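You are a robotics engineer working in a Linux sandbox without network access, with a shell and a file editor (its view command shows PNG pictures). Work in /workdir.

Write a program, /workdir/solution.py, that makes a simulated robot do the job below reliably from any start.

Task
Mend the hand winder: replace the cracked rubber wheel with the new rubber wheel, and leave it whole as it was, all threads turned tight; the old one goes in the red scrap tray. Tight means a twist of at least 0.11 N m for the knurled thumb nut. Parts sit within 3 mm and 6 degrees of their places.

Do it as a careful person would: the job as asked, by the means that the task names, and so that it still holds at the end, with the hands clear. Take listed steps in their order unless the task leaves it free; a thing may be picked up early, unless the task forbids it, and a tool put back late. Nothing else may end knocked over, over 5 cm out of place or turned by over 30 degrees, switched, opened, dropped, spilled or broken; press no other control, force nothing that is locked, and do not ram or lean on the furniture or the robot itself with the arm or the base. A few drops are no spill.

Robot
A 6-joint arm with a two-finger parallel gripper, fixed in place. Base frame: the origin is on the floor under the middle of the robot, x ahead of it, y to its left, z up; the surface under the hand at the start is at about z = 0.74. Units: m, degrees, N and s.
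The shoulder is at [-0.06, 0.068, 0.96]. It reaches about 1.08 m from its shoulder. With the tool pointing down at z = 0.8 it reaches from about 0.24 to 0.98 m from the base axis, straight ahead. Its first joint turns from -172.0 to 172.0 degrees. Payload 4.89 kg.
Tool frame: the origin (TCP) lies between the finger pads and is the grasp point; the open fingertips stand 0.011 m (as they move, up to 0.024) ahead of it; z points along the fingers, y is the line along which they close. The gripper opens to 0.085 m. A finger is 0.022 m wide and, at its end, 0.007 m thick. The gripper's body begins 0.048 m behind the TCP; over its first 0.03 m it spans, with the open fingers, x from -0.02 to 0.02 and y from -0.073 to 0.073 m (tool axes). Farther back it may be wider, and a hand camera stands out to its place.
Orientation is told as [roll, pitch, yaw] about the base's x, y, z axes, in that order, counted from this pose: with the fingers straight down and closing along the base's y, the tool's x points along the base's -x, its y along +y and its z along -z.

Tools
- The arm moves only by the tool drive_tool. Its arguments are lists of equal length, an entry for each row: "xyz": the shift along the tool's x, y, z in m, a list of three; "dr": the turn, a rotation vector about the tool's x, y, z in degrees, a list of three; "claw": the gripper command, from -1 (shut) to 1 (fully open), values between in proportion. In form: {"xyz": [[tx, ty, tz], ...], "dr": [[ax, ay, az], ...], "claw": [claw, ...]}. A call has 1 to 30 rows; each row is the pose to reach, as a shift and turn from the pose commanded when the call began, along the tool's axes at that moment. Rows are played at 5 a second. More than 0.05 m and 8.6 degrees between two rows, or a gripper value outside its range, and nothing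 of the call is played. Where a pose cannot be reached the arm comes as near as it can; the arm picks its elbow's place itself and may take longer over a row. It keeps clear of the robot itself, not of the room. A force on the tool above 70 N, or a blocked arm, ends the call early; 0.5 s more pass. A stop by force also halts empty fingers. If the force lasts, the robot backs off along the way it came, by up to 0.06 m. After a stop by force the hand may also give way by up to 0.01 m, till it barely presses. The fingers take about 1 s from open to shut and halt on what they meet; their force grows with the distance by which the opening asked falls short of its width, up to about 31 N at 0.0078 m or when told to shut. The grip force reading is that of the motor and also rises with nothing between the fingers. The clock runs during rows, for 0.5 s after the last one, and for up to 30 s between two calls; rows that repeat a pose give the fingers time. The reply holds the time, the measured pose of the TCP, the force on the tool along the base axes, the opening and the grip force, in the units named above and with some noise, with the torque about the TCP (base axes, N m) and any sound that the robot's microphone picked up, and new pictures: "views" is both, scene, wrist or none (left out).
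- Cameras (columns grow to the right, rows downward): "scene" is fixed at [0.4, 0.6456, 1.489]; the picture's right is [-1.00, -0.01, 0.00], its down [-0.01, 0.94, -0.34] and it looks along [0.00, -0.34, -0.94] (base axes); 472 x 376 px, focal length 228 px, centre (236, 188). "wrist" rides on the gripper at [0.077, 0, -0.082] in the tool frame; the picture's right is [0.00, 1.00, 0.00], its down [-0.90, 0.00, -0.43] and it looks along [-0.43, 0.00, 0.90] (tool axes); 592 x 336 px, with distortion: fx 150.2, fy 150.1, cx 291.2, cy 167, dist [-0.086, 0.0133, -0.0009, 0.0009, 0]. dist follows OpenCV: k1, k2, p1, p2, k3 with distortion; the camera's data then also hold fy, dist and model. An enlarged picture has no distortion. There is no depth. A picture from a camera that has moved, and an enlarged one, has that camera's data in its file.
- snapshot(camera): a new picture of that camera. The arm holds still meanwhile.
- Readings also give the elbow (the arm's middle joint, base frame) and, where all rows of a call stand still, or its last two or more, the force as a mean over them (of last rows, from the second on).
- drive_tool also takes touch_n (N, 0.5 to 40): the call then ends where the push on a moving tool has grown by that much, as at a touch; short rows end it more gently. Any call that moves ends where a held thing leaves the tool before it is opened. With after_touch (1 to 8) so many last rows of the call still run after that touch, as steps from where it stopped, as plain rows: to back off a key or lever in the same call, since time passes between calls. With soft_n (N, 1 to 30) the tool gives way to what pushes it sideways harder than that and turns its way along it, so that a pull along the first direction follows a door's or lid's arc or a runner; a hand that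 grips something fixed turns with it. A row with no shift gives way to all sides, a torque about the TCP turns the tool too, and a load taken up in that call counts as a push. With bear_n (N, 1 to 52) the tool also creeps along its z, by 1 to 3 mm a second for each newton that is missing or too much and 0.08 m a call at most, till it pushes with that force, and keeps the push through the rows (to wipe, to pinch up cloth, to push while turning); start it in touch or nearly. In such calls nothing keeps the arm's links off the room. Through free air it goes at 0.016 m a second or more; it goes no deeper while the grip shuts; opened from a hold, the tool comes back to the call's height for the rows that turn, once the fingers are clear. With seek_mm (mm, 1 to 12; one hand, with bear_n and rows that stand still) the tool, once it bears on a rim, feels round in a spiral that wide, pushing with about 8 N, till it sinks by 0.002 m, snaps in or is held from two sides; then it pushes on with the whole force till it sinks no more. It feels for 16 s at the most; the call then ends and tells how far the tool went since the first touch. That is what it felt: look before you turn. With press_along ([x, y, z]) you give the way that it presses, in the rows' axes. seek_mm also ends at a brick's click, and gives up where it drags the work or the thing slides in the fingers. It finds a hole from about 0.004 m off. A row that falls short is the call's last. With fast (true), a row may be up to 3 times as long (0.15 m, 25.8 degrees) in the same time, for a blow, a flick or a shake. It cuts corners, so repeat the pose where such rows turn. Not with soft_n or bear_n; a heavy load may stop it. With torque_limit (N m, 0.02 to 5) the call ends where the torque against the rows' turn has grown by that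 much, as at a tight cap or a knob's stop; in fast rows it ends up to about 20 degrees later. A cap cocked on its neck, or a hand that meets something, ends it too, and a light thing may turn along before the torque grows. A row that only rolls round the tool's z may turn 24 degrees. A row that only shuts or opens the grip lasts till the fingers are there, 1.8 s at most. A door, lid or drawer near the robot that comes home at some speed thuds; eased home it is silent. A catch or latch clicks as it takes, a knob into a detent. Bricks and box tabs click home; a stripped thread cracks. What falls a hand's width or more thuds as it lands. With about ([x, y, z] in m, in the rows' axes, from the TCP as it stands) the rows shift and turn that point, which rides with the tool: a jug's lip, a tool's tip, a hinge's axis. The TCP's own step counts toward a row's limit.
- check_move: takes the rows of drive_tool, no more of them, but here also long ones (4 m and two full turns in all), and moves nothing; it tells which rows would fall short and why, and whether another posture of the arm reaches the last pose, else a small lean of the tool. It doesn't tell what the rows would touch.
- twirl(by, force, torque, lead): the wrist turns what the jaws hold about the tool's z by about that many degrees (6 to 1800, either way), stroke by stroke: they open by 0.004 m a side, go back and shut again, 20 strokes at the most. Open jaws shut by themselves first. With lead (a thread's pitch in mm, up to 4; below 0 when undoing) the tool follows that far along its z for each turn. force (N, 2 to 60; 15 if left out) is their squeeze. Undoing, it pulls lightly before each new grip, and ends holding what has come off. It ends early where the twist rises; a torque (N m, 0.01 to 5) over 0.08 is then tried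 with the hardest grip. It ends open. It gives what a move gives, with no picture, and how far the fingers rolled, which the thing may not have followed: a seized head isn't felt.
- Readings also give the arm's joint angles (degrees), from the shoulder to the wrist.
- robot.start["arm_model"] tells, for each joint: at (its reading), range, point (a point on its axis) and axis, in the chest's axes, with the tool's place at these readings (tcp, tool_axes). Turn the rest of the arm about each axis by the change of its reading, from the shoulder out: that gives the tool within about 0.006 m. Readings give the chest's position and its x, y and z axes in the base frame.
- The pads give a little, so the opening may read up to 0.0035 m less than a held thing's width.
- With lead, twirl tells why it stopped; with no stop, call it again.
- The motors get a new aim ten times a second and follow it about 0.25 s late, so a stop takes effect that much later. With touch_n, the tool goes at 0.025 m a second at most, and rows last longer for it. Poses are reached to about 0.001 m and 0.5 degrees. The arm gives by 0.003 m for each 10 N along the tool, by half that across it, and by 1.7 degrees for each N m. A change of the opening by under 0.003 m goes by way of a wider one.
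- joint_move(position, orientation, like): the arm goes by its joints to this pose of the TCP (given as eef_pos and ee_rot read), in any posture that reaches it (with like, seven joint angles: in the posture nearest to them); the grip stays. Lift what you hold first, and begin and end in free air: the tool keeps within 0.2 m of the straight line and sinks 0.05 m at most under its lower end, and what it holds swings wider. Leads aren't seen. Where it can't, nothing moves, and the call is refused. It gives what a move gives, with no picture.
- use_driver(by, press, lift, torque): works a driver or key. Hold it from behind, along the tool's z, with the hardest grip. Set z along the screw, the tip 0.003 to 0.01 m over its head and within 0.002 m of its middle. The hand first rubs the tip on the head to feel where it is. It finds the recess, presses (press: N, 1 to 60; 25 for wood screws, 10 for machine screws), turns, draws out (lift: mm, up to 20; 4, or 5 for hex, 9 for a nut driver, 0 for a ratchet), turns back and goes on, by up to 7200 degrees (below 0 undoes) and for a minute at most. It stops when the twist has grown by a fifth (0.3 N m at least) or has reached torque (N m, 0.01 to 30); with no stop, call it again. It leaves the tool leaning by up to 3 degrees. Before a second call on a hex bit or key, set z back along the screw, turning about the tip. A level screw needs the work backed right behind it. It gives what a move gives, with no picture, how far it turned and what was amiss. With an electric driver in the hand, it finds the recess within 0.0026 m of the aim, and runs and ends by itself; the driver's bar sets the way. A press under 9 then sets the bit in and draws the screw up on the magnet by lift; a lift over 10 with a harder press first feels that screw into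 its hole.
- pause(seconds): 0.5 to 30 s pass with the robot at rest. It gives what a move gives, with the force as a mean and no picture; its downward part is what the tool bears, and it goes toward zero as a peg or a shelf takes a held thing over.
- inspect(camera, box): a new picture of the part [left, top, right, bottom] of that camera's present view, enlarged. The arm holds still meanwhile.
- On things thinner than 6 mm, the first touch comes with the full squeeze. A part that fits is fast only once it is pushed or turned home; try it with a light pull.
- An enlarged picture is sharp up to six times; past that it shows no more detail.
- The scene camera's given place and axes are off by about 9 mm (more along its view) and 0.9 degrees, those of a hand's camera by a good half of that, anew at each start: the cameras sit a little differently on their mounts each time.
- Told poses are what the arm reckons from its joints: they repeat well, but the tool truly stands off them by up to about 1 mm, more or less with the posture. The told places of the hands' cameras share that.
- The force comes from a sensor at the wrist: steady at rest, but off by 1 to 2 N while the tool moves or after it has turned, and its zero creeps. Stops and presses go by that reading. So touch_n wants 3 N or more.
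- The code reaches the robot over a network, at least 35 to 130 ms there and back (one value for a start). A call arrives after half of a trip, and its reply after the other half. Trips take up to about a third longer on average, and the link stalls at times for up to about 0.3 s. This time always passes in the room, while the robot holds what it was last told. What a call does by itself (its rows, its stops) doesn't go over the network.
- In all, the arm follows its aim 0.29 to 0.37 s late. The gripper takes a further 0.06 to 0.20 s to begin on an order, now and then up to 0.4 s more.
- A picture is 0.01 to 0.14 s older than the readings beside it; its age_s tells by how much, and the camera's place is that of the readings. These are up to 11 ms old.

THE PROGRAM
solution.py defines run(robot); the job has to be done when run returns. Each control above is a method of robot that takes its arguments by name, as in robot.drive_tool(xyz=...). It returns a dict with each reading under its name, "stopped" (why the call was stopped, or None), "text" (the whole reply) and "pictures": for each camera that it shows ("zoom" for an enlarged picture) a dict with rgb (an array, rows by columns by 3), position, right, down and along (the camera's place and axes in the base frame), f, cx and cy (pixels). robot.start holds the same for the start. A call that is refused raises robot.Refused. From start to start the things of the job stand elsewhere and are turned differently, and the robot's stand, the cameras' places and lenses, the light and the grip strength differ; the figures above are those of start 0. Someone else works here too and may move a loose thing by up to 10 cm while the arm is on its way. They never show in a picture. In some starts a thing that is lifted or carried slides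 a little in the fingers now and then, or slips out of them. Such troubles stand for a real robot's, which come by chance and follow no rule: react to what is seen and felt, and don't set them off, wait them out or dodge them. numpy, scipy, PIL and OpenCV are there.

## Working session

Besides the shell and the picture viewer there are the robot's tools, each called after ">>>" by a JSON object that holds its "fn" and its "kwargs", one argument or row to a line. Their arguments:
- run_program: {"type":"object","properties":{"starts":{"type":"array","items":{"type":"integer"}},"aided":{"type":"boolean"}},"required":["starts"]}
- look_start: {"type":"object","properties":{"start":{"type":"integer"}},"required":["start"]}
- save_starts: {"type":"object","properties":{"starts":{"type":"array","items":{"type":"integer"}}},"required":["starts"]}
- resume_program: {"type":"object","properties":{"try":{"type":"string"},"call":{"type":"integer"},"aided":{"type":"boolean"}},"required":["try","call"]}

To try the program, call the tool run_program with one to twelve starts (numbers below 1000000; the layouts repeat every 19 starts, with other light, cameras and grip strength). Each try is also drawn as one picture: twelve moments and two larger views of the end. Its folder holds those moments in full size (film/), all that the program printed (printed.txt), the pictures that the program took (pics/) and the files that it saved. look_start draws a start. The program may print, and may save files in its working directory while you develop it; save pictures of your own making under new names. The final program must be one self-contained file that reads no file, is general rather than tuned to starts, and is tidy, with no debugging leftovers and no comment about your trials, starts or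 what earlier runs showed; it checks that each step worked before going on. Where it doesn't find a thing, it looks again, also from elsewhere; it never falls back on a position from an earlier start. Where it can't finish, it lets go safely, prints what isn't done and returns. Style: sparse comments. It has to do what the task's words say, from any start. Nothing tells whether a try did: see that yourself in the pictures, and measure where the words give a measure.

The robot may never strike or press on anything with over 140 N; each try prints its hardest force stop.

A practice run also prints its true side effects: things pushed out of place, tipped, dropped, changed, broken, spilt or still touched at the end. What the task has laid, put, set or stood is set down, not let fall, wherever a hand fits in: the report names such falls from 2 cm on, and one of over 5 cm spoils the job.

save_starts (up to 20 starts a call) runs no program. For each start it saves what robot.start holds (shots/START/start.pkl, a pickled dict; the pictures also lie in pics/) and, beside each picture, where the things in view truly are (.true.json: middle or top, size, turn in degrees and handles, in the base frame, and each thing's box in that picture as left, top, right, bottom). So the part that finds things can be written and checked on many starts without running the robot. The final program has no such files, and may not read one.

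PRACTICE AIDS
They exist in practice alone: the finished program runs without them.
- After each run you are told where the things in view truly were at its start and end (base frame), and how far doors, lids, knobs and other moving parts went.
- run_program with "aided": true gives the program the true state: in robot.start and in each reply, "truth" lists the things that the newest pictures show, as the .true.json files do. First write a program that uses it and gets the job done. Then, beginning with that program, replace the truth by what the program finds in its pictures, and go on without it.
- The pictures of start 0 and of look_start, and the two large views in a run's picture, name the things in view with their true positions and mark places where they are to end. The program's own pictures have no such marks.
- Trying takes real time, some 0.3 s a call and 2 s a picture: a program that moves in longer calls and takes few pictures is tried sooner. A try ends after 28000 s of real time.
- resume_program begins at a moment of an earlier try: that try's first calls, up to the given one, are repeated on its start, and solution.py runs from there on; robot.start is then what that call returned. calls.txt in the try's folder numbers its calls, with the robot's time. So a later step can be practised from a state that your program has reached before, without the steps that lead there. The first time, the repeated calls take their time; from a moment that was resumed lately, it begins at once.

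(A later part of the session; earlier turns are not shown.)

View /workdir/v/wrist0.png

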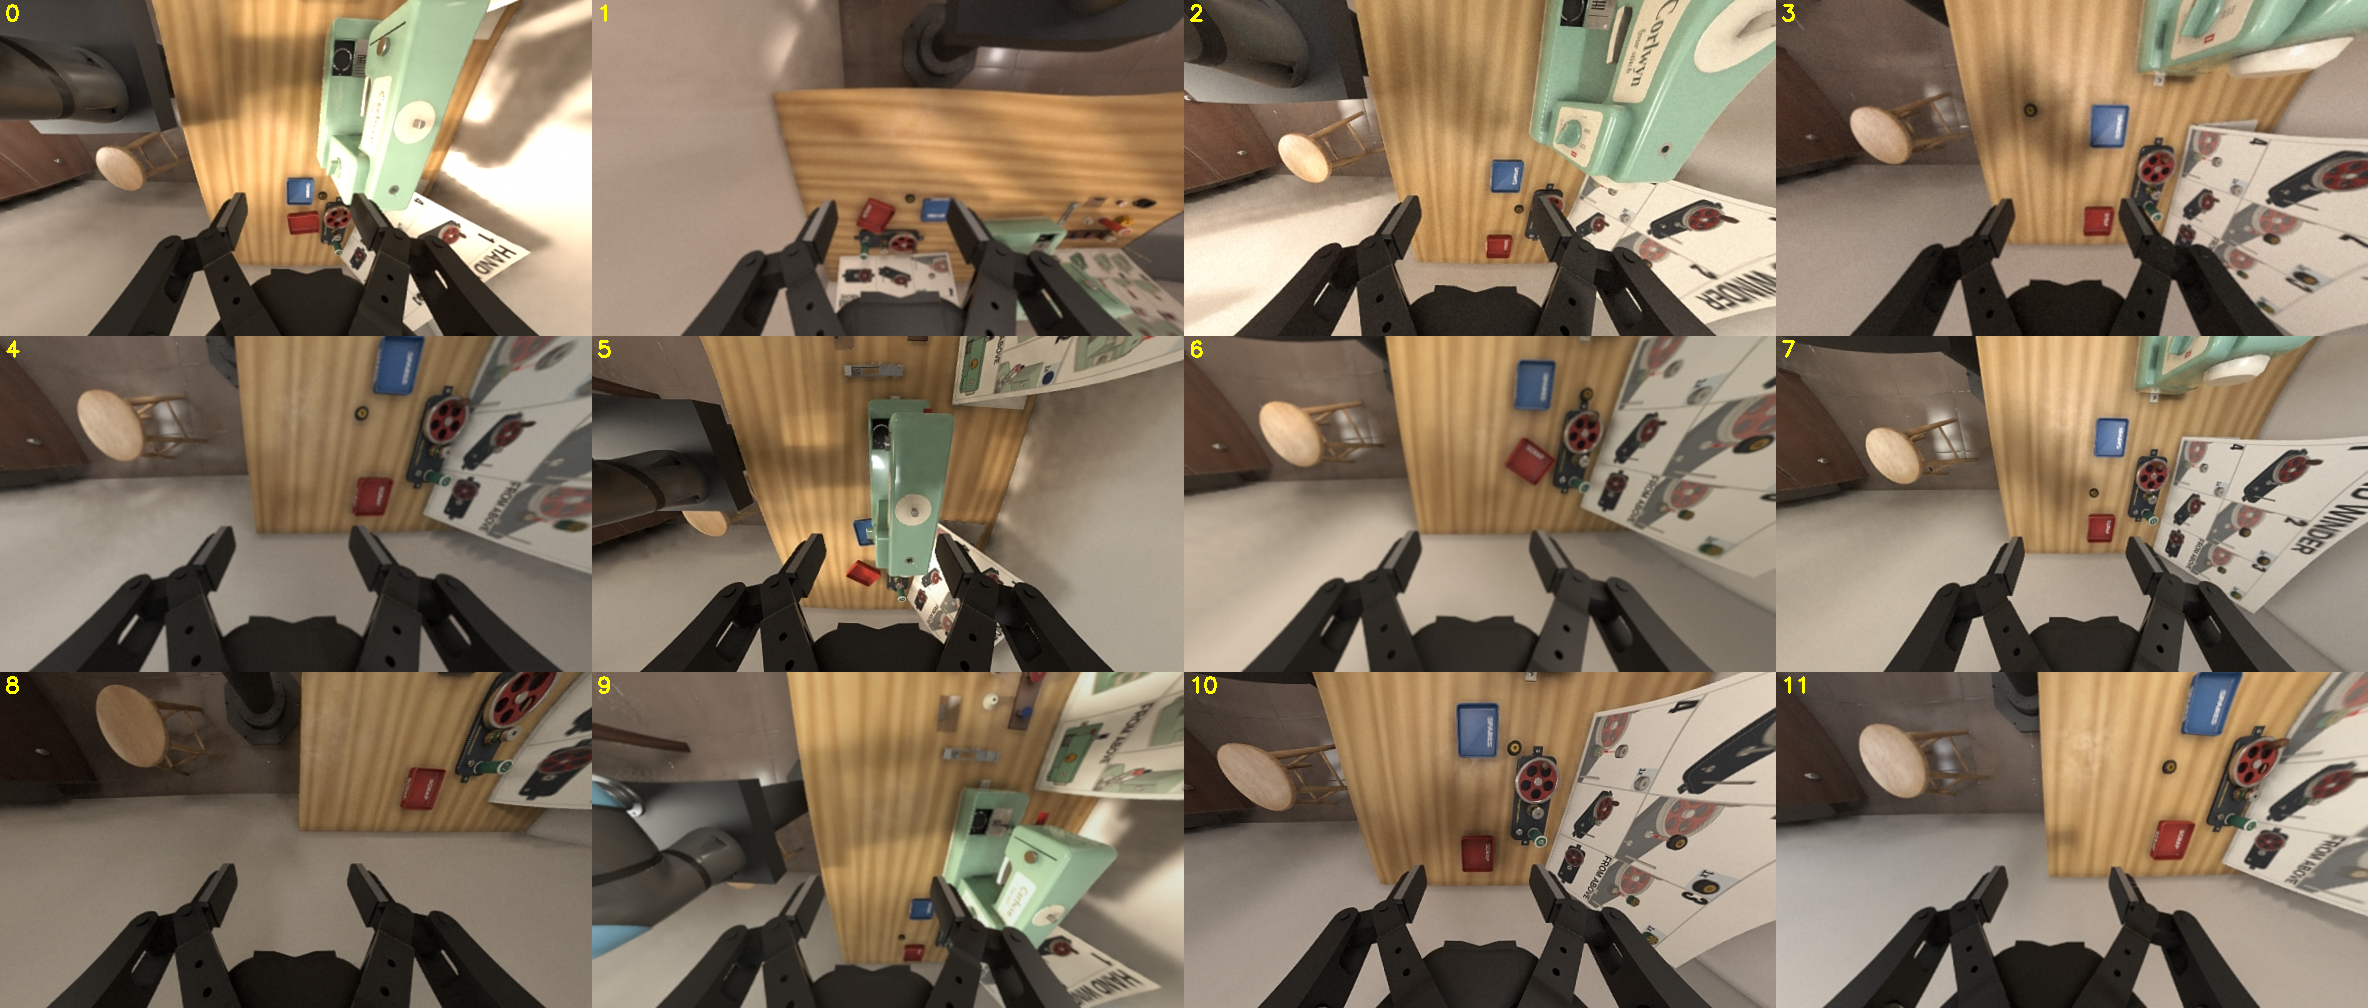

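```bash
cd /workdir; mkdir -p dev; cat > dev/base.py <<'EOF'
import numpy as np, cv2, json, pickle
from scipy.spatial.transform import Rotation as Rot
R0 = np.diag([-1., 1., -1.])
def rot(yaw, pitch=0, roll=0):
    return Rot.from_euler('xyz', [roll, pitch, yaw], degrees=True).as_matrix() @ R0
class Arm:
    def __init__(s, robot):
        s.r = robot; s.last = robot.start; s.claw = 1.; s.sync(); s.T={}; s.n=0; s.take(robot.start)
    def sync(s):
        s.p = np.array(s.last['eef_pos']); e = s.last['ee_rot']; s.R = rot(e[2], e[1], e[0])
    def take(s, o):
        if 'eef_pos' in o: s.last = o
        for t in o.get('truth') or []: s.T[t['name']] = t
        return o
    def go(s, p=None, R=None, claw=None, step=.045, hold=0, say=True, **k):
        p = s.p if p is None else np.array(p, float); R = s.R if R is None else R
        if claw is not None: s.claw = claw
        while True:
            d = s.R.T @ (p - s.p); rv = Rot.from_matrix(s.R.T @ R).as_rotvec(degrees=True)
            n = max(1, int(np.ceil(max(np.linalg.norm(d) / step, np.linalg.norm(rv) / 8.))))
            m = min(n, 30 - hold)
            fr = [(i + 1) / n for i in range(m)]; fr += [fr[-1]] * hold
            o = s.take(s.r.drive_tool(xyz=[(d * f).tolist() for f in fr], dr=[(rv * f).tolist() for f in fr], claw=[s.claw] * len(fr), **k))
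            if say: print('go', np.round(p,4), '->', o['eef_pos'], o['ee_rot'], 'F', o['ft_force'], o['ft_torque'], 'w', o['width'], o['gripper_force'], o['stopped'], 't', o['time_s'])
            if o['stopped']:
                print(o['text']); s.sync(); return o
            s.p = s.p + s.R @ d * fr[-1]; s.R = s.R @ Rot.from_rotvec(rv * fr[-1], degrees=True).as_matrix()
            if m == n: return o
    def snap(s, name, cam='wrist', box=None):
        o = s.take(s.r.snapshot(camera=cam) if box is None else s.r.inspect(camera=cam, box=[int(b) for b in box]))
        pic = list(o['pictures'].values())[0]
        cv2.imwrite(name + '.png', pic['rgb'][:, :, ::-1]); pickle.dump(pic, open(name + '.pkl', 'wb'))
        return pic, o
def proj(c, P):
    q = np.atleast_2d(P) - c['position']
    x, y, z = q @ c['right'], q @ c['down'], q @ c['along']
    x, y = x / z, y / z
    if c.get('dist') is not None:
        k1, k2, p1, p2, k3 = c['dist']; r = x * x + y * y; g = 1 + k1 * r + k2 * r * r + k3 * r ** 3
        x, y = x * g + 2 * p1 * x * y + p2 * (r + 2 * x * x), y * g + p1 * (r + 2 * y * y) + 2 * p2 * x * y
    return np.stack([c['cx'] + c['f'] * x, c['cy'] + c.get('fy', c['f']) * y], -1)
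def zoom(a, name, c, P, h, cam='wrist'):
    u, v = proj(c, P)[0]
    return a.snap(name, cam, [u - h, v - h, u + h, v + h])
EOF
cat dev/base.py > solution.py; cat >> solution.py <<'EOF'
def run(robot):
    a = Arm(robot)
    print(robot.start.get('truth'))
    N = np.array([0.534, 0.617, 0.788])
    a.go([N[0], .45, 1.05], rot(90))
    a.go([N[0], .56, 1.0], rot(90, -35))
    c, o = a.snap('leaf'); print(o['text'], o.keys())
    p, o = zoom(a, 'leafz', c, [N[0]+.01, .805, .873], 110); print(o['text'], {k: v if k != 'rgb' else v.shape for k, v in p.items()})
    u, v = proj(c, [N[0]+.01, .805, .873])[0]
    for i in range(3):
        for j in range(2):
            a.snap(f'leaf{i}{j}', box=[u - 100 + 62 * i, v - 70 + 62 * j, u - 24 + 62 * i, v + 6 + 62 * j])
    a.go([N[0], N[1]-.04, .9], rot(90))
    c, o = a.snap('w0'); p,o=zoom(a, 'w0z', c, N, 40); print({k: v if k != 'rgb' else v.shape for k, v in p.items()})
    zoom(a, 'w0y', c, N, 110)
    a.go([N[0], N[1]-.07, .81], rot(90, -35))
    c, o = a.snap('w1'); zoom(a, 'w1z', c, N - [0, 0, .02], 40); zoom(a, 'w1y', c, N, 110)
    a.go([N[0], N[1]-.1, .9], rot(90))
    a.go([N[0]+.07, N[1], .88], rot(0))
    c, o = a.snap('w2'); zoom(a, 'w2z', c, N, 40); zoom(a, 'w2y', c, N, 100)
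    for t in a.T.values(): print(t)
EOF
```

```text
(no output)
```

>>> {"fn": "run_program", "kwargs": {
  "starts": [4],
  "aided": true
}}

```text
start 4: the program ran to its end; ended at 15 s after 23 calls; force stops 0; side effects: none; picture: runs/003_start4/film.png
truly, at the start (base frame, m): new rubber wheel middle [0.459, 0.42, 0.746], turned -160.0 degrees; brass bobbin middle [0.534, 0.617, 0.775], turned 0.0 degrees; knurled thumb nut middle [0.534, 0.617, 0.788], turned 0.0 degrees; cracked rubber wheel middle [0.534, 0.617, 0.763], turned 0.0 degrees; red scrap tray top [0.664, 0.482, 0.744], turned 180.0 degrees; red scrap tray middle [0.664, 0.482, 0.752], turned 0.0 degrees; blue spares tray middle [0.369, 0.482, 0.748], turned 0.0 degrees
truly, at the end (base frame, m): new rubber wheel middle [0.459, 0.42, 0.746], turned -160.0 degrees; knurled thumb nut middle [0.534, 0.617, 0.788], turned 0.0 degrees; red scrap tray top [0.664, 0.482, 0.744], turned 180.0 degrees; winder reel middle [0.6, 0.631, 0.779], turned 180.0 degrees; winder leaflet middle [0.515, 0.767, 0.873], turned 0.0 degrees; winder crank middle [0.466, 0.617, 0.764], turned to 0.0 degrees (shut 0.0, open 360.0); red scrap tray middle [0.664, 0.482, 0.752], turned 0.0 degrees; blue spares tray middle [0.369, 0.482, 0.748], turned 0.0 degrees; green pattern dial middle [0.213, 0.535, 0.896], turned to -60.0 degrees (shut -60.0, open 60.0)
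truly, parts that move: winder crank turns from 0 (shut) to 360 (open) degrees: 0 at the start, 0 to 0 on the way, 0 at the end; green pattern dial turns from -60 (shut) to 60 (open) degrees: -60 at the start, -60 to -60 on the way, -60 at the end
6, 0.8708]), 'along': array([ 0.0019,  0.8708, -0.4916]), 'f': 206.1, 'cx': 303.5, 'cy': 138.6, 'age_s': 0.026, 'rgb': (335, 592, 3)}
go [0.534 0.577 0.9  ] -> [0.5338, 0.5768, 0.8999] [0.0, 0.1, 90.0] F [3.2, -2.9, 3.4] [0.29, 0.6, 0.0] w 0.0852 0.1 None t 7.5
{'position': array([0.5341, 0.5015, 0.9809]), 'right': array([-1.e+00,  2.e-04, -0.e+00]), 'down': array([2.000e-04, 9.033e-01, 4.290e-01]), 'along': array([ 2.000e-04,  4.290e-01, -9.033e-01]), 'f': 618.1, 'cx': 297.0, 'cy': 107.9, 'age_s': 0.034, 'rgb': (335, 592, 3)}
go [0.534 0.547 0.81 ] -> [0.5341, 0.5468, 0.8095] [0.0, -34.8, 89.9] F [5.3, -3.7, 3.1] [0.13, 0.72, 0.54] w 0.0852 0.0 None t 9.6
go [0.534 0.517 0.9  ] -> [0.5337, 0.5176, 0.8992] [0.1, 0.0, 89.8] F [2.8, -2.4, 2.3] [0.21, 0.56, -0.02] w 0.0852 0.0 None t 11.7
go [0.604 0.617 0.88 ] -> [0.6037, 0.6171, 0.8783] [-0.1, 0.2, 0.0] F [0.5, -0.4, -0.5] [0.05, 0.08, -0.01] w 0.0852 0.1 None t 14.9
{'name': 'new rubber wheel', 'centre': [0.459, 0.42, 0.746], 'size': [0.03, 0.03, 0.012], 'yaw': -160.0, 'tilt': 0, 'foot_top_z': [0.74, 0.752]}
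{'name': 'brass bobbin', 'centre': [0.534, 0.617, 0.775], 'size': [0.025, 0.025, 0.012], 'yaw': 0.0, 'tilt': 0, 'foot_top_z': [0.769, 0.78]}
{'name': 'knurled thumb nut', 'centre': [0.534, 0.617, 0.788], 'size': [0.026, 0.026, 0.015], 'yaw': 0.0, 'tilt': 0, 'foot_top_z': [0.781, 0.796]}
{'name': 'cracked rubber wheel', 'centre': [0.534, 0.617, 0.763], 'size': [0.03, 0.03, 0.012], 'yaw': 0.0, 'tilt': 0, 'foot_top_z': [0.757, 0.769]}
{'name': 'red scrap tray', 'centre': [0.664, 0.482, 0.752], 'size': [0.11, 0.09, 0.024], 'yaw': 0.0, 'tilt': 0, 'foot_top_z': [0.74, 0.764]}
{'name': 'blue spares tray', 'centre': [0.369, 0.482, 0.748], 'size': [0.1, 0.085, 0.016], 'yaw': 0.0, 'tilt': 0, 'foot_top_z': [0.74, 0.756]}
{'name': 'winder reel', 'centre': [0.6, 0.631, 0.779], 'size': [0.03, 0.03, 0.054], 'yaw': 180.0, 'tilt': 0, 'foot_top_z': [0.752, 0.806]}
{'name': 'winder crank', 'centre': [0.466, 0.617, 0.764], 'handles': [[0.435, 0.617, 0.786]], 'moves': 'turns', 'axis': [0.0, 0.0, 1.0], 'pivot': [0.469, 0.617, 0.762], 'now': 0.0, 'shut_open': [0.0, 360.0]}
{'name': 'green pattern dial', 'centre': [0.213, 0.535, 0.896], 'handles': [[0.213, 0.53, 0.896]], 'moves': 'turns', 'axis': [0.0, 1.0, 0.0], 'pivot': [0.213, 0.542, 0.896], 'now': -60.0, 'shut_open': [-60.0, 60.0]}
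{'name': 'winder leaflet', 'centre': [0.515, 0.767, 0.873], 'size': [0.42, 0.193, 0.265], 'yaw': 0.0, 'tilt': 0, 'foot_top_z': [0.74, 1.005]}
```

```bash
cd /workdir/runs/003_start4; ls . pics film; head -c 4000 printed.txt; cat calls.txt | cut -c1-200; cat > /workdir/dev/tile.py <<'EOF'
import sys,cv2,numpy as np
out=sys.argv[1]; n=int(sys.argv[2]); ims=[cv2.imread(f) for f in sys.argv[3:]]
h=max(i.shape[0] for i in ims); w=max(i.shape[1] for i in ims)
o=np.zeros((h*((len(ims)+n-1)//n),w*n,3),np.uint8)
for k,(i,f) in enumerate(zip(ims,sys.argv[3:])):
    y,x=k//n*h,k%n*w
    o[y:y+i.shape[0],x:x+i.shape[1]]=i
    cv2.putText(o,'/'.join(f.split('/')[-3:])[-40:-4],(x+3,y+12),0,.4,(0,255,255),1)
cv2.imwrite(out,o)
EOF
python3 /workdir/dev/tile.py /workdir/v/a.png 3 leaf00.png leaf10.png leaf20.png leaf01.png leaf11.png leaf21.png leaf.png leafz.png;  python3 /workdir/dev/tile.py /workdir/v/b.png 3 w0.png w0y.png w0z.png w1.png w1y.png w1z.png w2.png w2y.png w2z.png
```

```text
.:
calls.txt
film
film.png
leaf.pkl
leaf.png
leaf00.pkl
leaf00.png
leaf01.pkl
leaf01.png
leaf10.pkl
leaf10.png
leaf11.pkl
leaf11.png
leaf20.pkl
leaf20.png
leaf21.pkl
leaf21.png
leafz.pkl
leafz.png
pics
printed.txt
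solution.py
w0.pkl
w0.png
w0y.pkl
w0y.png
w0z.pkl
w0z.png
w1.pkl
w1.png
w1y.pkl
w1y.png
w1z.pkl
w1z.png
w2.pkl
w2.png
w2y.pkl
w2y.png
w2z.pkl
w2z.png

film:
00_0s.png
01_0s.png
02_5s.png
03_5s.png
04_5s.png
05_5s.png
06_12s.png
07_12s.png
08_12s.png
09_12s.png
10_15s.png
11_15s.png

pics:
000_scene.json
000_scene.png
000_wrist.json
000_wrist.png
003_wrist.json
003_wrist.png
004_zoom.json
004_zoom.png
006_zoom.json
006_zoom.png
007_zoom.json
007_zoom.png
008_zoom.json
008_zoom.png
009_zoom.json
009_zoom.png
010_zoom.json
010_zoom.png
011_zoom.json
011_zoom.png
013_wrist.json
013_wrist.png
014_zoom.json
014_zoom.png
015_zoom.json
015_zoom.png
017_wrist.json
017_wrist.png
018_zoom.json
018_zoom.png
019_zoom.json
019_zoom.png
023_wrist.json
023_wrist.png
024_zoom.json
024_zoom.png
025_zoom.json
025_zoom.png
[{'name': 'new rubber wheel', 'centre': [0.459, 0.42, 0.746], 'size': [0.03, 0.03, 0.012], 'yaw': -160.0, 'tilt': 0, 'foot_top_z': [0.74, 0.752]}, {'name': 'brass bobbin', 'centre': [0.534, 0.617, 0.775], 'size': [0.025, 0.025, 0.012], 'yaw': 0.0, 'tilt': 0, 'foot_top_z': [0.769, 0.78]}, {'name': 'knurled thumb nut', 'centre': [0.534, 0.617, 0.788], 'size': [0.026, 0.026, 0.015], 'yaw': 0.0, 'tilt': 0, 'foot_top_z': [0.781, 0.796]}, {'name': 'cracked rubber wheel', 'centre': [0.534, 0.617, 0.763], 'size': [0.03, 0.03, 0.012], 'yaw': 0.0, 'tilt': 0, 'foot_top_z': [0.757, 0.769]}, {'name': 'red scrap tray', 'top': [0.664, 0.482, 0.744], 'size': [0.1, 0.08], 'yaw': 180.0}, {'name': 'red scrap tray', 'centre': [0.664, 0.482, 0.752], 'size': [0.11, 0.09, 0.024], 'yaw': 0.0, 'tilt': 0, 'foot_top_z': [0.74, 0.764]}, {'name': 'blue spares tray', 'centre': [0.369, 0.482, 0.748], 'size': [0.1, 0.085, 0.016], 'yaw': 0.0, 'tilt': 0, 'foot_top_z': [0.74, 0.756]}]
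go [0.534 0.45  1.05 ] -> [0.5343, 0.4505, 1.0494] [-0.1, 0.3, 89.9] F [3.1, -2.4, 3.2] [0.23, 0.57, -0.02] w 0.0852 0.0 None t 3.1
go [0.534 0.56  1.   ] -> [0.5337, 0.5598, 0.9994] [0.0, -34.8, 89.9] F [4.6, -3.5, 3.2] [0.12, 0.62, 0.49] w 0.0852 0.0 None t 4.9
taken dict_keys(['stopped', 'text', 'taken', 'truth', 'pictures'])
1.37 times; it has an f, cx and cy of its own {'position': array([0.5339, 0.4515, 1.0215]), 'right': array([-1.0e+00,  2.3e-03,  3.0e-04]), 'down': array([0.0014, 0.4916, 0.8708]), 'along': array([ 0.0019,  0.8708, -0.4916]), 'f': 206.1, 'cx': 303.5, 'cy': 138.6, 'age_s': 0.026, 'rgb': (335, 592, 3)}
go [0.534 0.577 0.9  ] -> [0.5338, 0.5768, 0.8999] [0.0, 0.1, 90.0] F [3.2, -2.9, 3.4] [0.29, 0.6, 0.0] w 0.0852 0.1 None t 7.5
{'position': array([0.5341, 0.5015, 0.9809]), 'right': array([-1.e+00,  2.e-04, -0.e+00]), 'down': array([2.000e-04, 9.033e-01, 4.290e-01]), 'along': array([ 2.000e-04,  4.290e-01, -9.033e-01]), 'f': 618.1, 'cx': 297.0, 'cy': 107.9, 'age_s': 0.034, 'rgb': (335, 592, 3)}
go [0.534 0.547 0.81 ] -> [0.5341, 0.5468, 0.8095] [0.0, -34.8, 89.9] F [5.3, -3.7, 3.1] [0.13, 0.72, 0.54] w 0.0852 0.0 None t 9.6
go [0.534 0.517 0.9  ] -> [0.5337, 0.5176, 0.8992] [0.1, 0.0, 89.8] F [2.8, -2.4, 2.3] [0.21, 0.56, -0.02] w 0.0852 0.0 None t 11.7
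go [0.604 0.617 0.88 ] -> [0.6037, 0.6171, 0.8783] [-0.1, 0.2, 0.0] F [0.5, -0.4, -0.5] [0.05, 0.08, -0.01] w 0.0852 0.1 None t 14.9
{'name': 'new rubber wheel', 'centre': [0.459, 0.42, 0.746], 'size': [0.03, 0.03, 0.012], 'yaw': -160.0, 'tilt': 0, 'foot_top_z': [0.74, 0.752]}
{'name': 'brass bobbin', 'centre': [0.534, 0.617, 0.775], 'size': [0.025, 0.025, 0.012], 'yaw': 0.0, 'tilt': 0, 'foot_top_z': [0.769, 0.78]}
{'name': 'knurled thumb nut', 'centre': [0.534, 0.617, 0.788], 'size': [0.026, 0.026, 0.015], 'yaw': 0.0, 'tilt': 0, 'foot_top_z': [0.781, 0.796]}
{'name': 'cracked rubber wheel', 'centre': [0.534, 0.617, 0.763], 'size': [0.03, 0.03, 0.012], 'yaw': 0.0, 'tilt': 0, 'foot_top_z': [0.757, 0.769]}
{'name': 'red scrap tray', 'centre': [0.664, 0.482, 0.752], 'size': [0.11, 0.09, 0.024], 'yaw': 0.0, 'tilt': 0, 'foot_top_z': [0.74, 0.764]}
{'name': 'blue spares tray', 'centre': [0.369, 0.482, 0.748], 'size': [0.1, 0.085, 0.016], 'yaw': 0.0, 'tilt': 0, 'foot_top_z': [0.74, 0.756]}
{'name': 'winder reel', 'centre': [0.6, 0.631, 0.779], 'size': [0.03, 0.03, 0.054], 'yaw': 180.0, 'tilt': 0, 'foot_top_z': [0.752, 0.806]}
{'name': 'winder crank', 'centre': [0.466, 0.617, 0.764], 'handles': [[0.435, 0.617, 0.786]], 'moves': 'turns', 'axis': [0.0, 0.0, 1.0], 'pivot': [0.469, 0.617, 0.762], 'now': 0.0, 'shut_open': [0.0, 360.0]}
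{'name': 'green pattern dial', 'centre': [0.213, 0.535, 0.896], 'handles': [[0.213, 0.53, 0.896]], 'moves': 'turns', 'axis': [0.0, 1.0, 0.0], 'pivot': [0.213, 0.542, 0.896], 'now': -60.0, 'shut_open': [-60.0, 60.0]}
{'name': 'winder leaflet', 'centre': [0.515, 0.767, 0.873], 'size': [0.42, 0.193, 0.265], 'yaw': 0.0, 'tilt': 0, 'foot_top_z': [0.74, 1.005]}
1 3.1 s drive_tool
2 4.9 s drive_tool
3 5.0 s snapshot
4 5.1 s inspect
5 5.2 s inspect
6 5.3 s inspect
7 5.4 s inspect
8 5.6 s inspect
9 5.7 s inspect
10 5.8 s inspect
11 7.5 s drive_tool
12 7.7 s snapshot
13 7.8 s inspect
14 7.9 s inspect
15 9.6 s drive_tool
16 9.8 s snapshot
17 9.9 s inspect
18 10.0 s inspect
19 11.7 s drive_tool
20 14.9 s drive_tool
21 15.0 s snapshot
22 15.1 s inspect
23 15.2 s inspect
```

View /workdir/v/a.png

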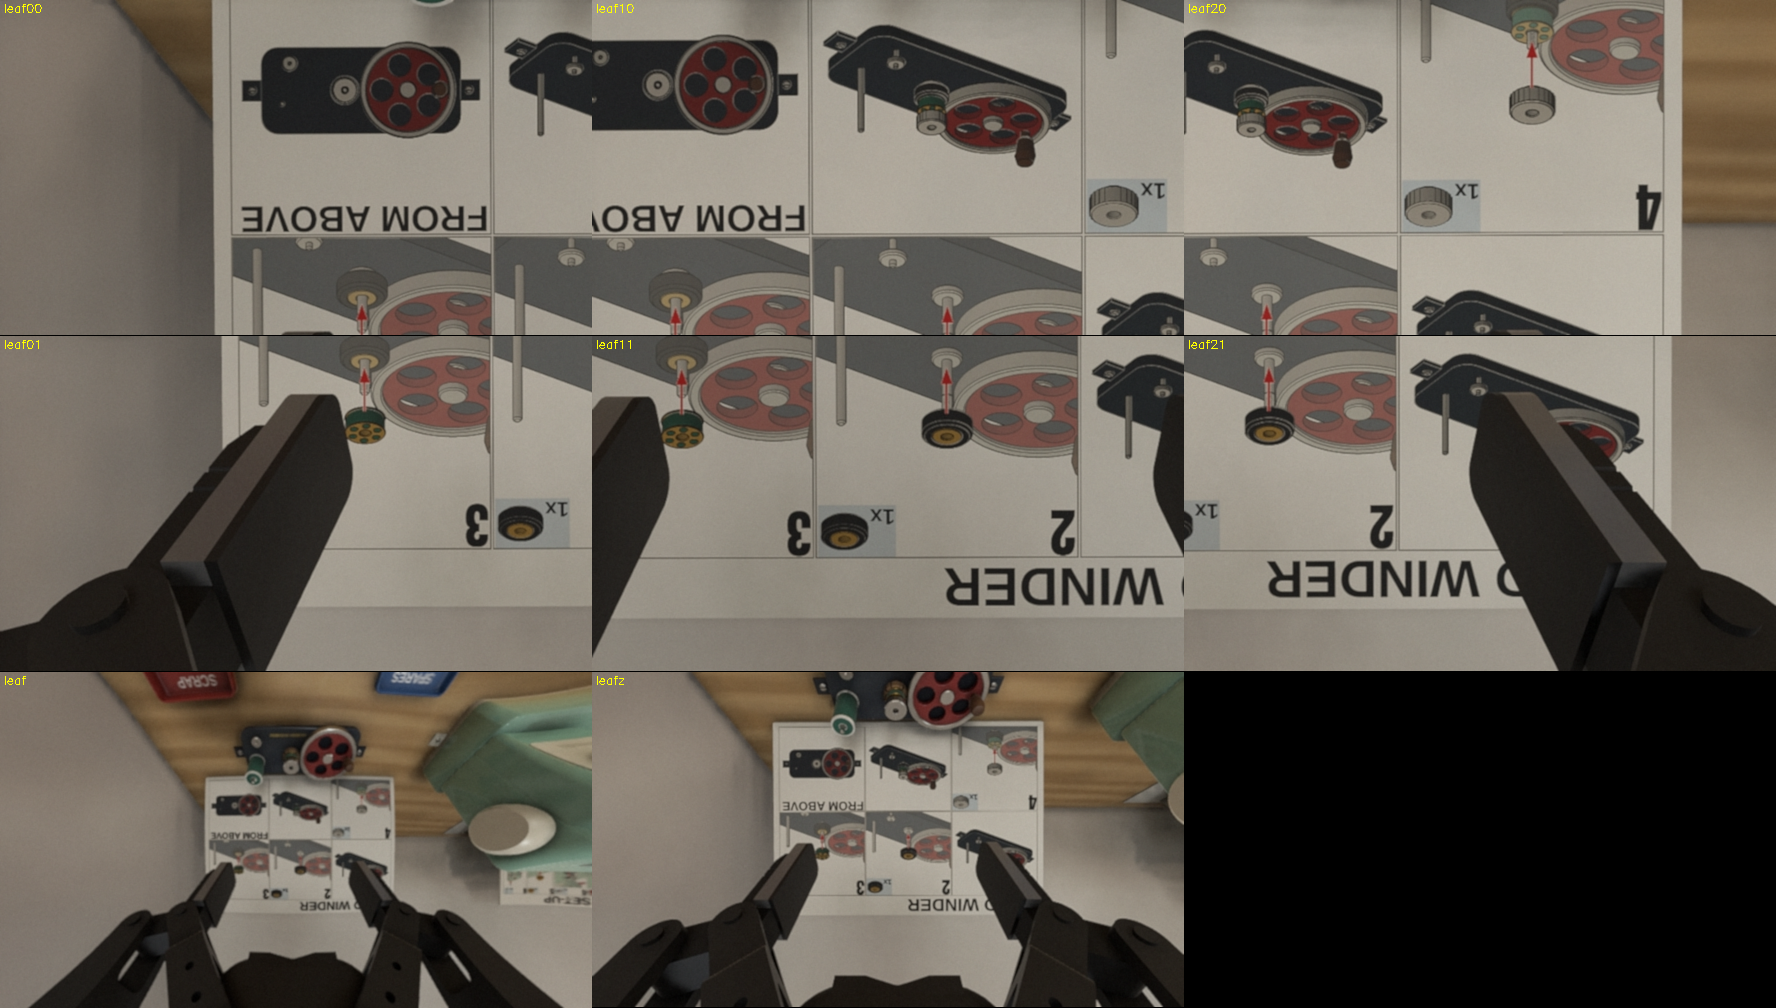

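View /workdir/v/b.png

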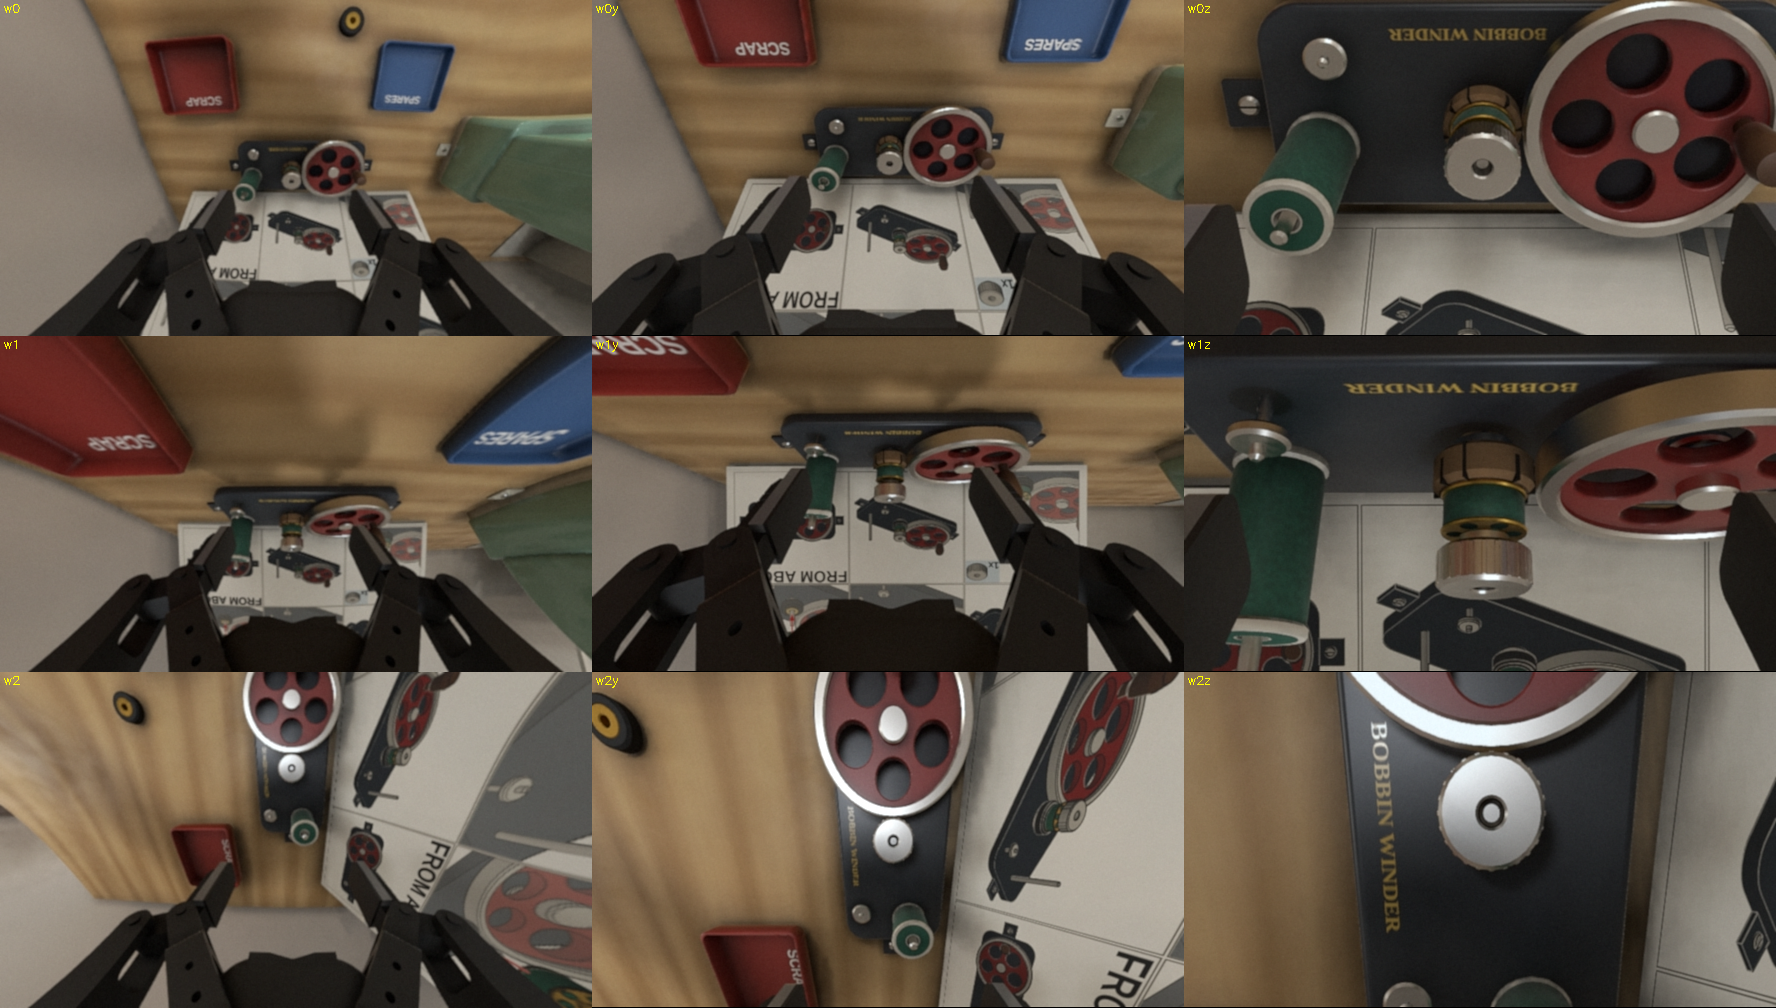

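View /workdir/runs/003_start4/film.png

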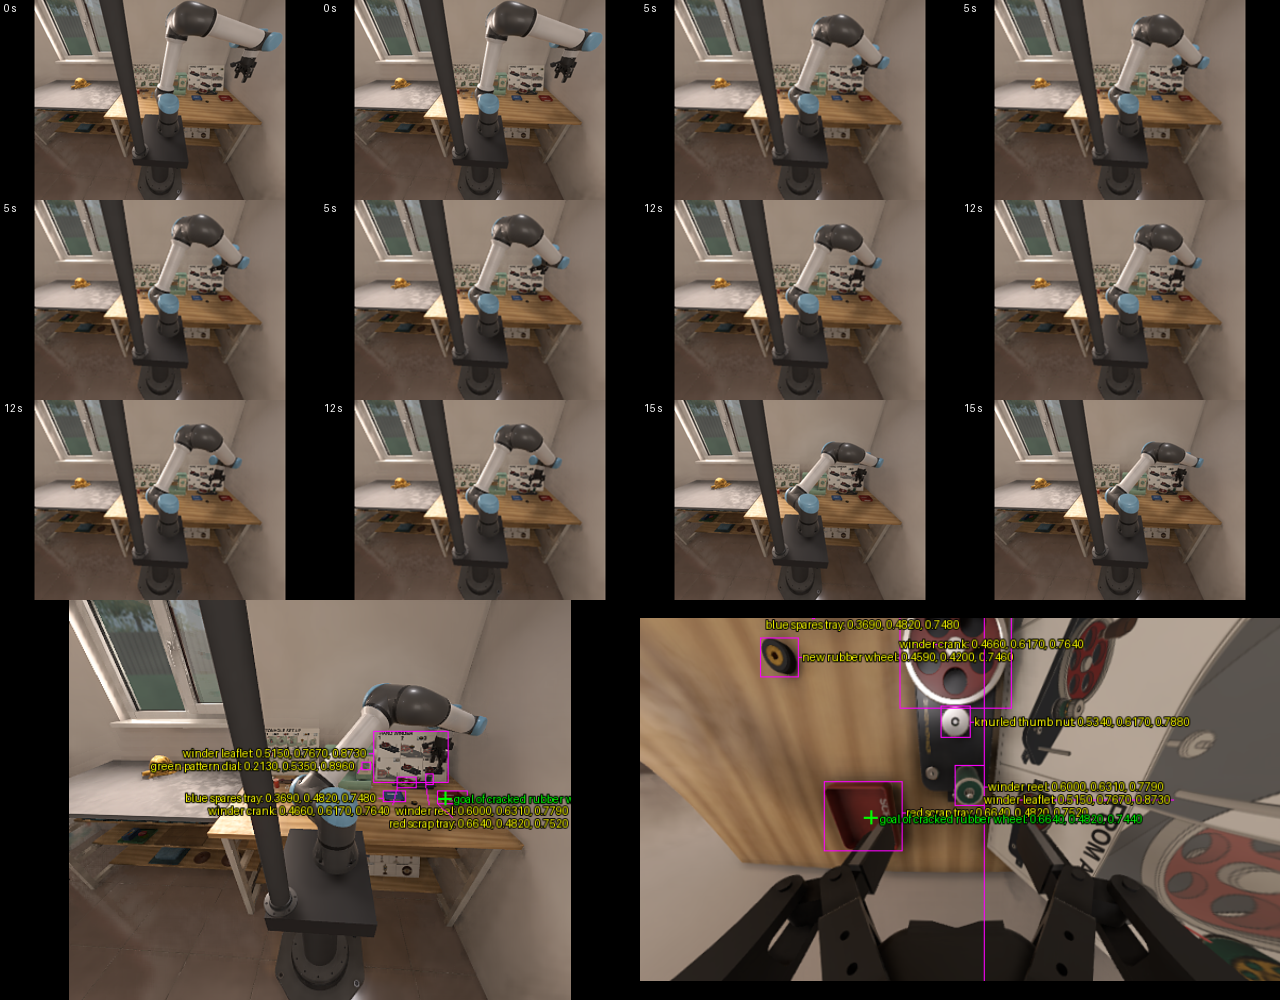

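```bash
cd /workdir; cat dev/base.py > solution.py; cat >> solution.py <<'EOF'
def cl(w): return w/.085*2-1
def run(robot):
    a = Arm(robot)
    N = np.array([0.534, 0.617, 0.788])
    for w in (.05, .028):
        a.go([N[0], .5, .775], rot(90), claw=cl(w), hold=3)
        a.go([N[0], .5, .755], step=.001, touch_n=3)
        print(a.take(robot.pause(seconds=.5))['text'])
        a.go([N[0], .5, .78])
    a.go([N[0], .5, .85], claw=cl(.042))
    a.go([N[0], N[1], .85], rot(45))
    c, o = a.snap('a0'); zoom(a, 'a0z', c, N, 28)
    a.go([N[0], N[1], .809], hold=3)
    c, o = a.snap('a1'); zoom(a, 'a1z', c, N, 40)
    a.go(claw=cl(.021), hold=3)
    c, o = a.snap('a2'); zoom(a, 'a2z', c, N, 40)
    for i in range(8):
        o = a.take(robot.twirl(by=-180 if i<2 else -360, force=25, lead=-1.0)); a.sync()
        print(o['text'], list(o))
        p, o2 = zoom(a, f'b{i}', c, N, 50)
        print(a.T['knurled thumb nut'])
        if o['width'] < .028: break
EOF
```

```text
(no output)
```

>>> {"fn": "run_program", "kwargs": {
  "starts": [4],
  "aided": true
}}

```text
start 4: the program ran to its end; ended at 282 s after 32 calls; force stops 0; side effects: bw nut is still touched; picture: runs/004_start4/film.png
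truly, at the start (base frame, m): new rubber wheel middle [0.459, 0.42, 0.746], turned -160.0 degrees; brass bobbin middle [0.534, 0.617, 0.775], turned 0.0 degrees; knurled thumb nut middle [0.534, 0.617, 0.788], turned 0.0 degrees; cracked rubber wheel middle [0.534, 0.617, 0.763], turned 0.0 degrees; red scrap tray top [0.664, 0.482, 0.744], turned 180.0 degrees; red scrap tray middle [0.664, 0.482, 0.752], turned 0.0 degrees; blue spares tray middle [0.369, 0.482, 0.748], turned 0.0 degrees
truly, at the end (base frame, m): brass bobbin middle [0.534, 0.617, 0.775], turned 0.0 degrees; knurled thumb nut middle [0.534, 0.617, 0.799], turned 4.0 degrees; cracked rubber wheel middle [0.534, 0.617, 0.763], turned 0.0 degrees; red scrap tray top [0.664, 0.482, 0.744], turned 180.0 degrees; winder reel middle [0.6, 0.631, 0.779], turned 180.0 degrees; winder crank middle [0.466, 0.617, 0.764], turned to 0.0 degrees (shut 0.0, open 360.0); winder leaflet middle [0.515, 0.767, 0.873], turned 0.0 degrees; red scrap tray middle [0.664, 0.482, 0.752], turned 0.0 degrees; blue spares tray middle [0.369, 0.482, 0.748], turned 0.0 degrees; green pattern dial middle [0.213, 0.535, 0.896], turned to -60.0 degrees (shut -60.0, open 60.0)
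truly, parts that move: winder crank turns from 0 (shut) to 360 (open) degrees: 0 at the start, 0 to 0 on the way, 0 at the end; green pattern dial turns from -60 (shut) to 60 (open) degrees: -60 at the start, -60 to -60 on the way, -60 at the end
0.617, 0.791], 'size': [0.026, 0.026, 0.015], 'yaw': 0.0, 'tilt': 0, 'foot_top_z': [0.784, 0.799]}
time_s: 202.5
eef_pos: [0.5348, 0.6164, 0.8125]
ee_rot: [1.4, 0.2, 44.1]
ft_force: [-1.8, 1.2, -1.8]
mean force: [-1.69, 1.39, -1.65]
ft_torque: [-0.13, -0.31, -0.02]
width: 0.0388
gripper_force: 0.1
joint angles: [42.1, 49.0, 0.0, 69.1, 117.8, 88.6, -2.1]
elbow: [0.2929, 0.22, 1.2391]
chest position: [-0.0002, -0.0001, 0.9601]
chest axes: [[1.0, 0.0, 0.0], [0.0, 1.0, 0.0], [0.0, 0.0, 1.0]]
fingers rolled: -360.0
strokes: 4 ['stopped', 'text', 'time_s', 'eef_pos', 'ee_rot', 'ft_force', 'mean force', 'ft_torque', 'width', 'gripper_force', 'joint angles', 'elbow', 'chest position', 'chest axes', 'fingers rolled', 'strokes', 'truth', 'pictures']
{'name': 'knurled thumb nut', 'centre': [0.534, 0.617, 0.793], 'size': [0.026, 0.026, 0.015], 'yaw': 1.0, 'tilt': 0, 'foot_top_z': [0.785, 0.8]}
time_s: 241.9
eef_pos: [0.5354, 0.617, 0.8129]
ee_rot: [1.9, 0.0, 44.2]
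ft_force: [-1.4, 1.6, -1.6]
mean force: [-1.57, 1.66, -1.48]
ft_torque: [-0.17, -0.25, -0.02]
width: 0.0388
gripper_force: 0.0
joint angles: [41.9, 48.9, 0.0, 69.2, 118.1, 88.1, -2.3]
elbow: [0.2941, 0.2189, 1.2389]
chest position: [-0.0002, -0.0001, 0.9601]
chest axes: [[1.0, 0.0, 0.0], [0.0, 1.0, 0.0], [0.0, 0.0, 1.0]]
fingers rolled: -360.0
strokes: 4 ['stopped', 'text', 'time_s', 'eef_pos', 'ee_rot', 'ft_force', 'mean force', 'ft_torque', 'width', 'gripper_force', 'joint angles', 'elbow', 'chest position', 'chest axes', 'fingers rolled', 'strokes', 'truth', 'pictures']
{'name': 'knurled thumb nut', 'centre': [0.534, 0.617, 0.794], 'size': [0.026, 0.026, 0.015], 'yaw': 2.0, 'tilt': 0, 'foot_top_z': [0.786, 0.801]}
time_s: 281.4
eef_pos: [0.5349, 0.6163, 0.8188]
ee_rot: [2.1, 0.0, 44.1]
ft_force: [-1.1, 1.5, -1.8]
ft_torque: [-0.15, -0.22, -0.03]
width: 0.0264
gripper_force: 43.1
joint angles: [41.8, 48.4, 0.0, 69.2, 117.4, 87.9, -2.3]
elbow: [0.2918, 0.2168, 1.2418]
chest position: [-0.0002, -0.0001, 0.9601]
chest axes: [[1.0, 0.0, 0.0], [0.0, 1.0, 0.0], [0.0, 0.0, 1.0]]
fingers rolled: -360.0
strokes: 4
stopped: it has come off its thread and is still held ['stopped', 'text', 'time_s', 'eef_pos', 'ee_rot', 'ft_force', 'ft_torque', 'width', 'gripper_force', 'joint angles', 'elbow', 'chest position', 'chest axes', 'fingers rolled', 'strokes', 'truth', 'pictures']
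{'name': 'knurled thumb nut', 'centre': [0.534, 0.617, 0.8], 'size': [0.026, 0.026, 0.015], 'yaw': 4.0, 'tilt': 1, 'foot_top_z': [0.792, 0.807]}
```

>>> {"fn": "save_starts", "kwargs": {
  "starts": [19,20,21,22,23,24,25,26,27,28,29,30,31,32,33,34,35,36,37]
}}

```text
shots/19: start.pkl, pics/000_scene.true.json, pics/000_wrist.true.json
shots/20: start.pkl, pics/000_scene.true.json, pics/000_wrist.true.json
shots/21: start.pkl, pics/000_scene.true.json, pics/000_wrist.true.json
shots/22: start.pkl, pics/000_scene.true.json, pics/000_wrist.true.json
shots/23: start.pkl, pics/000_scene.true.json, pics/000_wrist.true.json
shots/24: start.pkl, pics/000_scene.true.json, pics/000_wrist.true.json
shots/25: start.pkl, pics/000_scene.true.json, pics/000_wrist.true.json
shots/26: start.pkl, pics/000_scene.true.json, pics/000_wrist.true.json
shots/27: start.pkl, pics/000_scene.true.json, pics/000_wrist.true.json
shots/28: start.pkl, pics/000_scene.true.json, pics/000_wrist.true.json
shots/29: start.pkl, pics/000_scene.true.json, pics/000_wrist.true.json
shots/30: start.pkl, pics/000_scene.true.json, pics/000_wrist.true.json
shots/31: start.pkl, pics/000_scene.true.json, pics/000_wrist.true.json
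shots/32: start.pkl, pics/000_scene.true.json, pics/000_wrist.true.json
shots/33: start.pkl, pics/000_scene.true.json, pics/000_wrist.true.json
shots/34: start.pkl, pics/000_scene.true.json, pics/000_wrist.true.json
shots/35: start.pkl, pics/000_scene.true.json, pics/000_wrist.true.json
shots/36: start.pkl, pics/000_scene.true.json, pics/000_wrist.true.json
shots/37: start.pkl, pics/000_scene.true.json, pics/000_wrist.true.json
```

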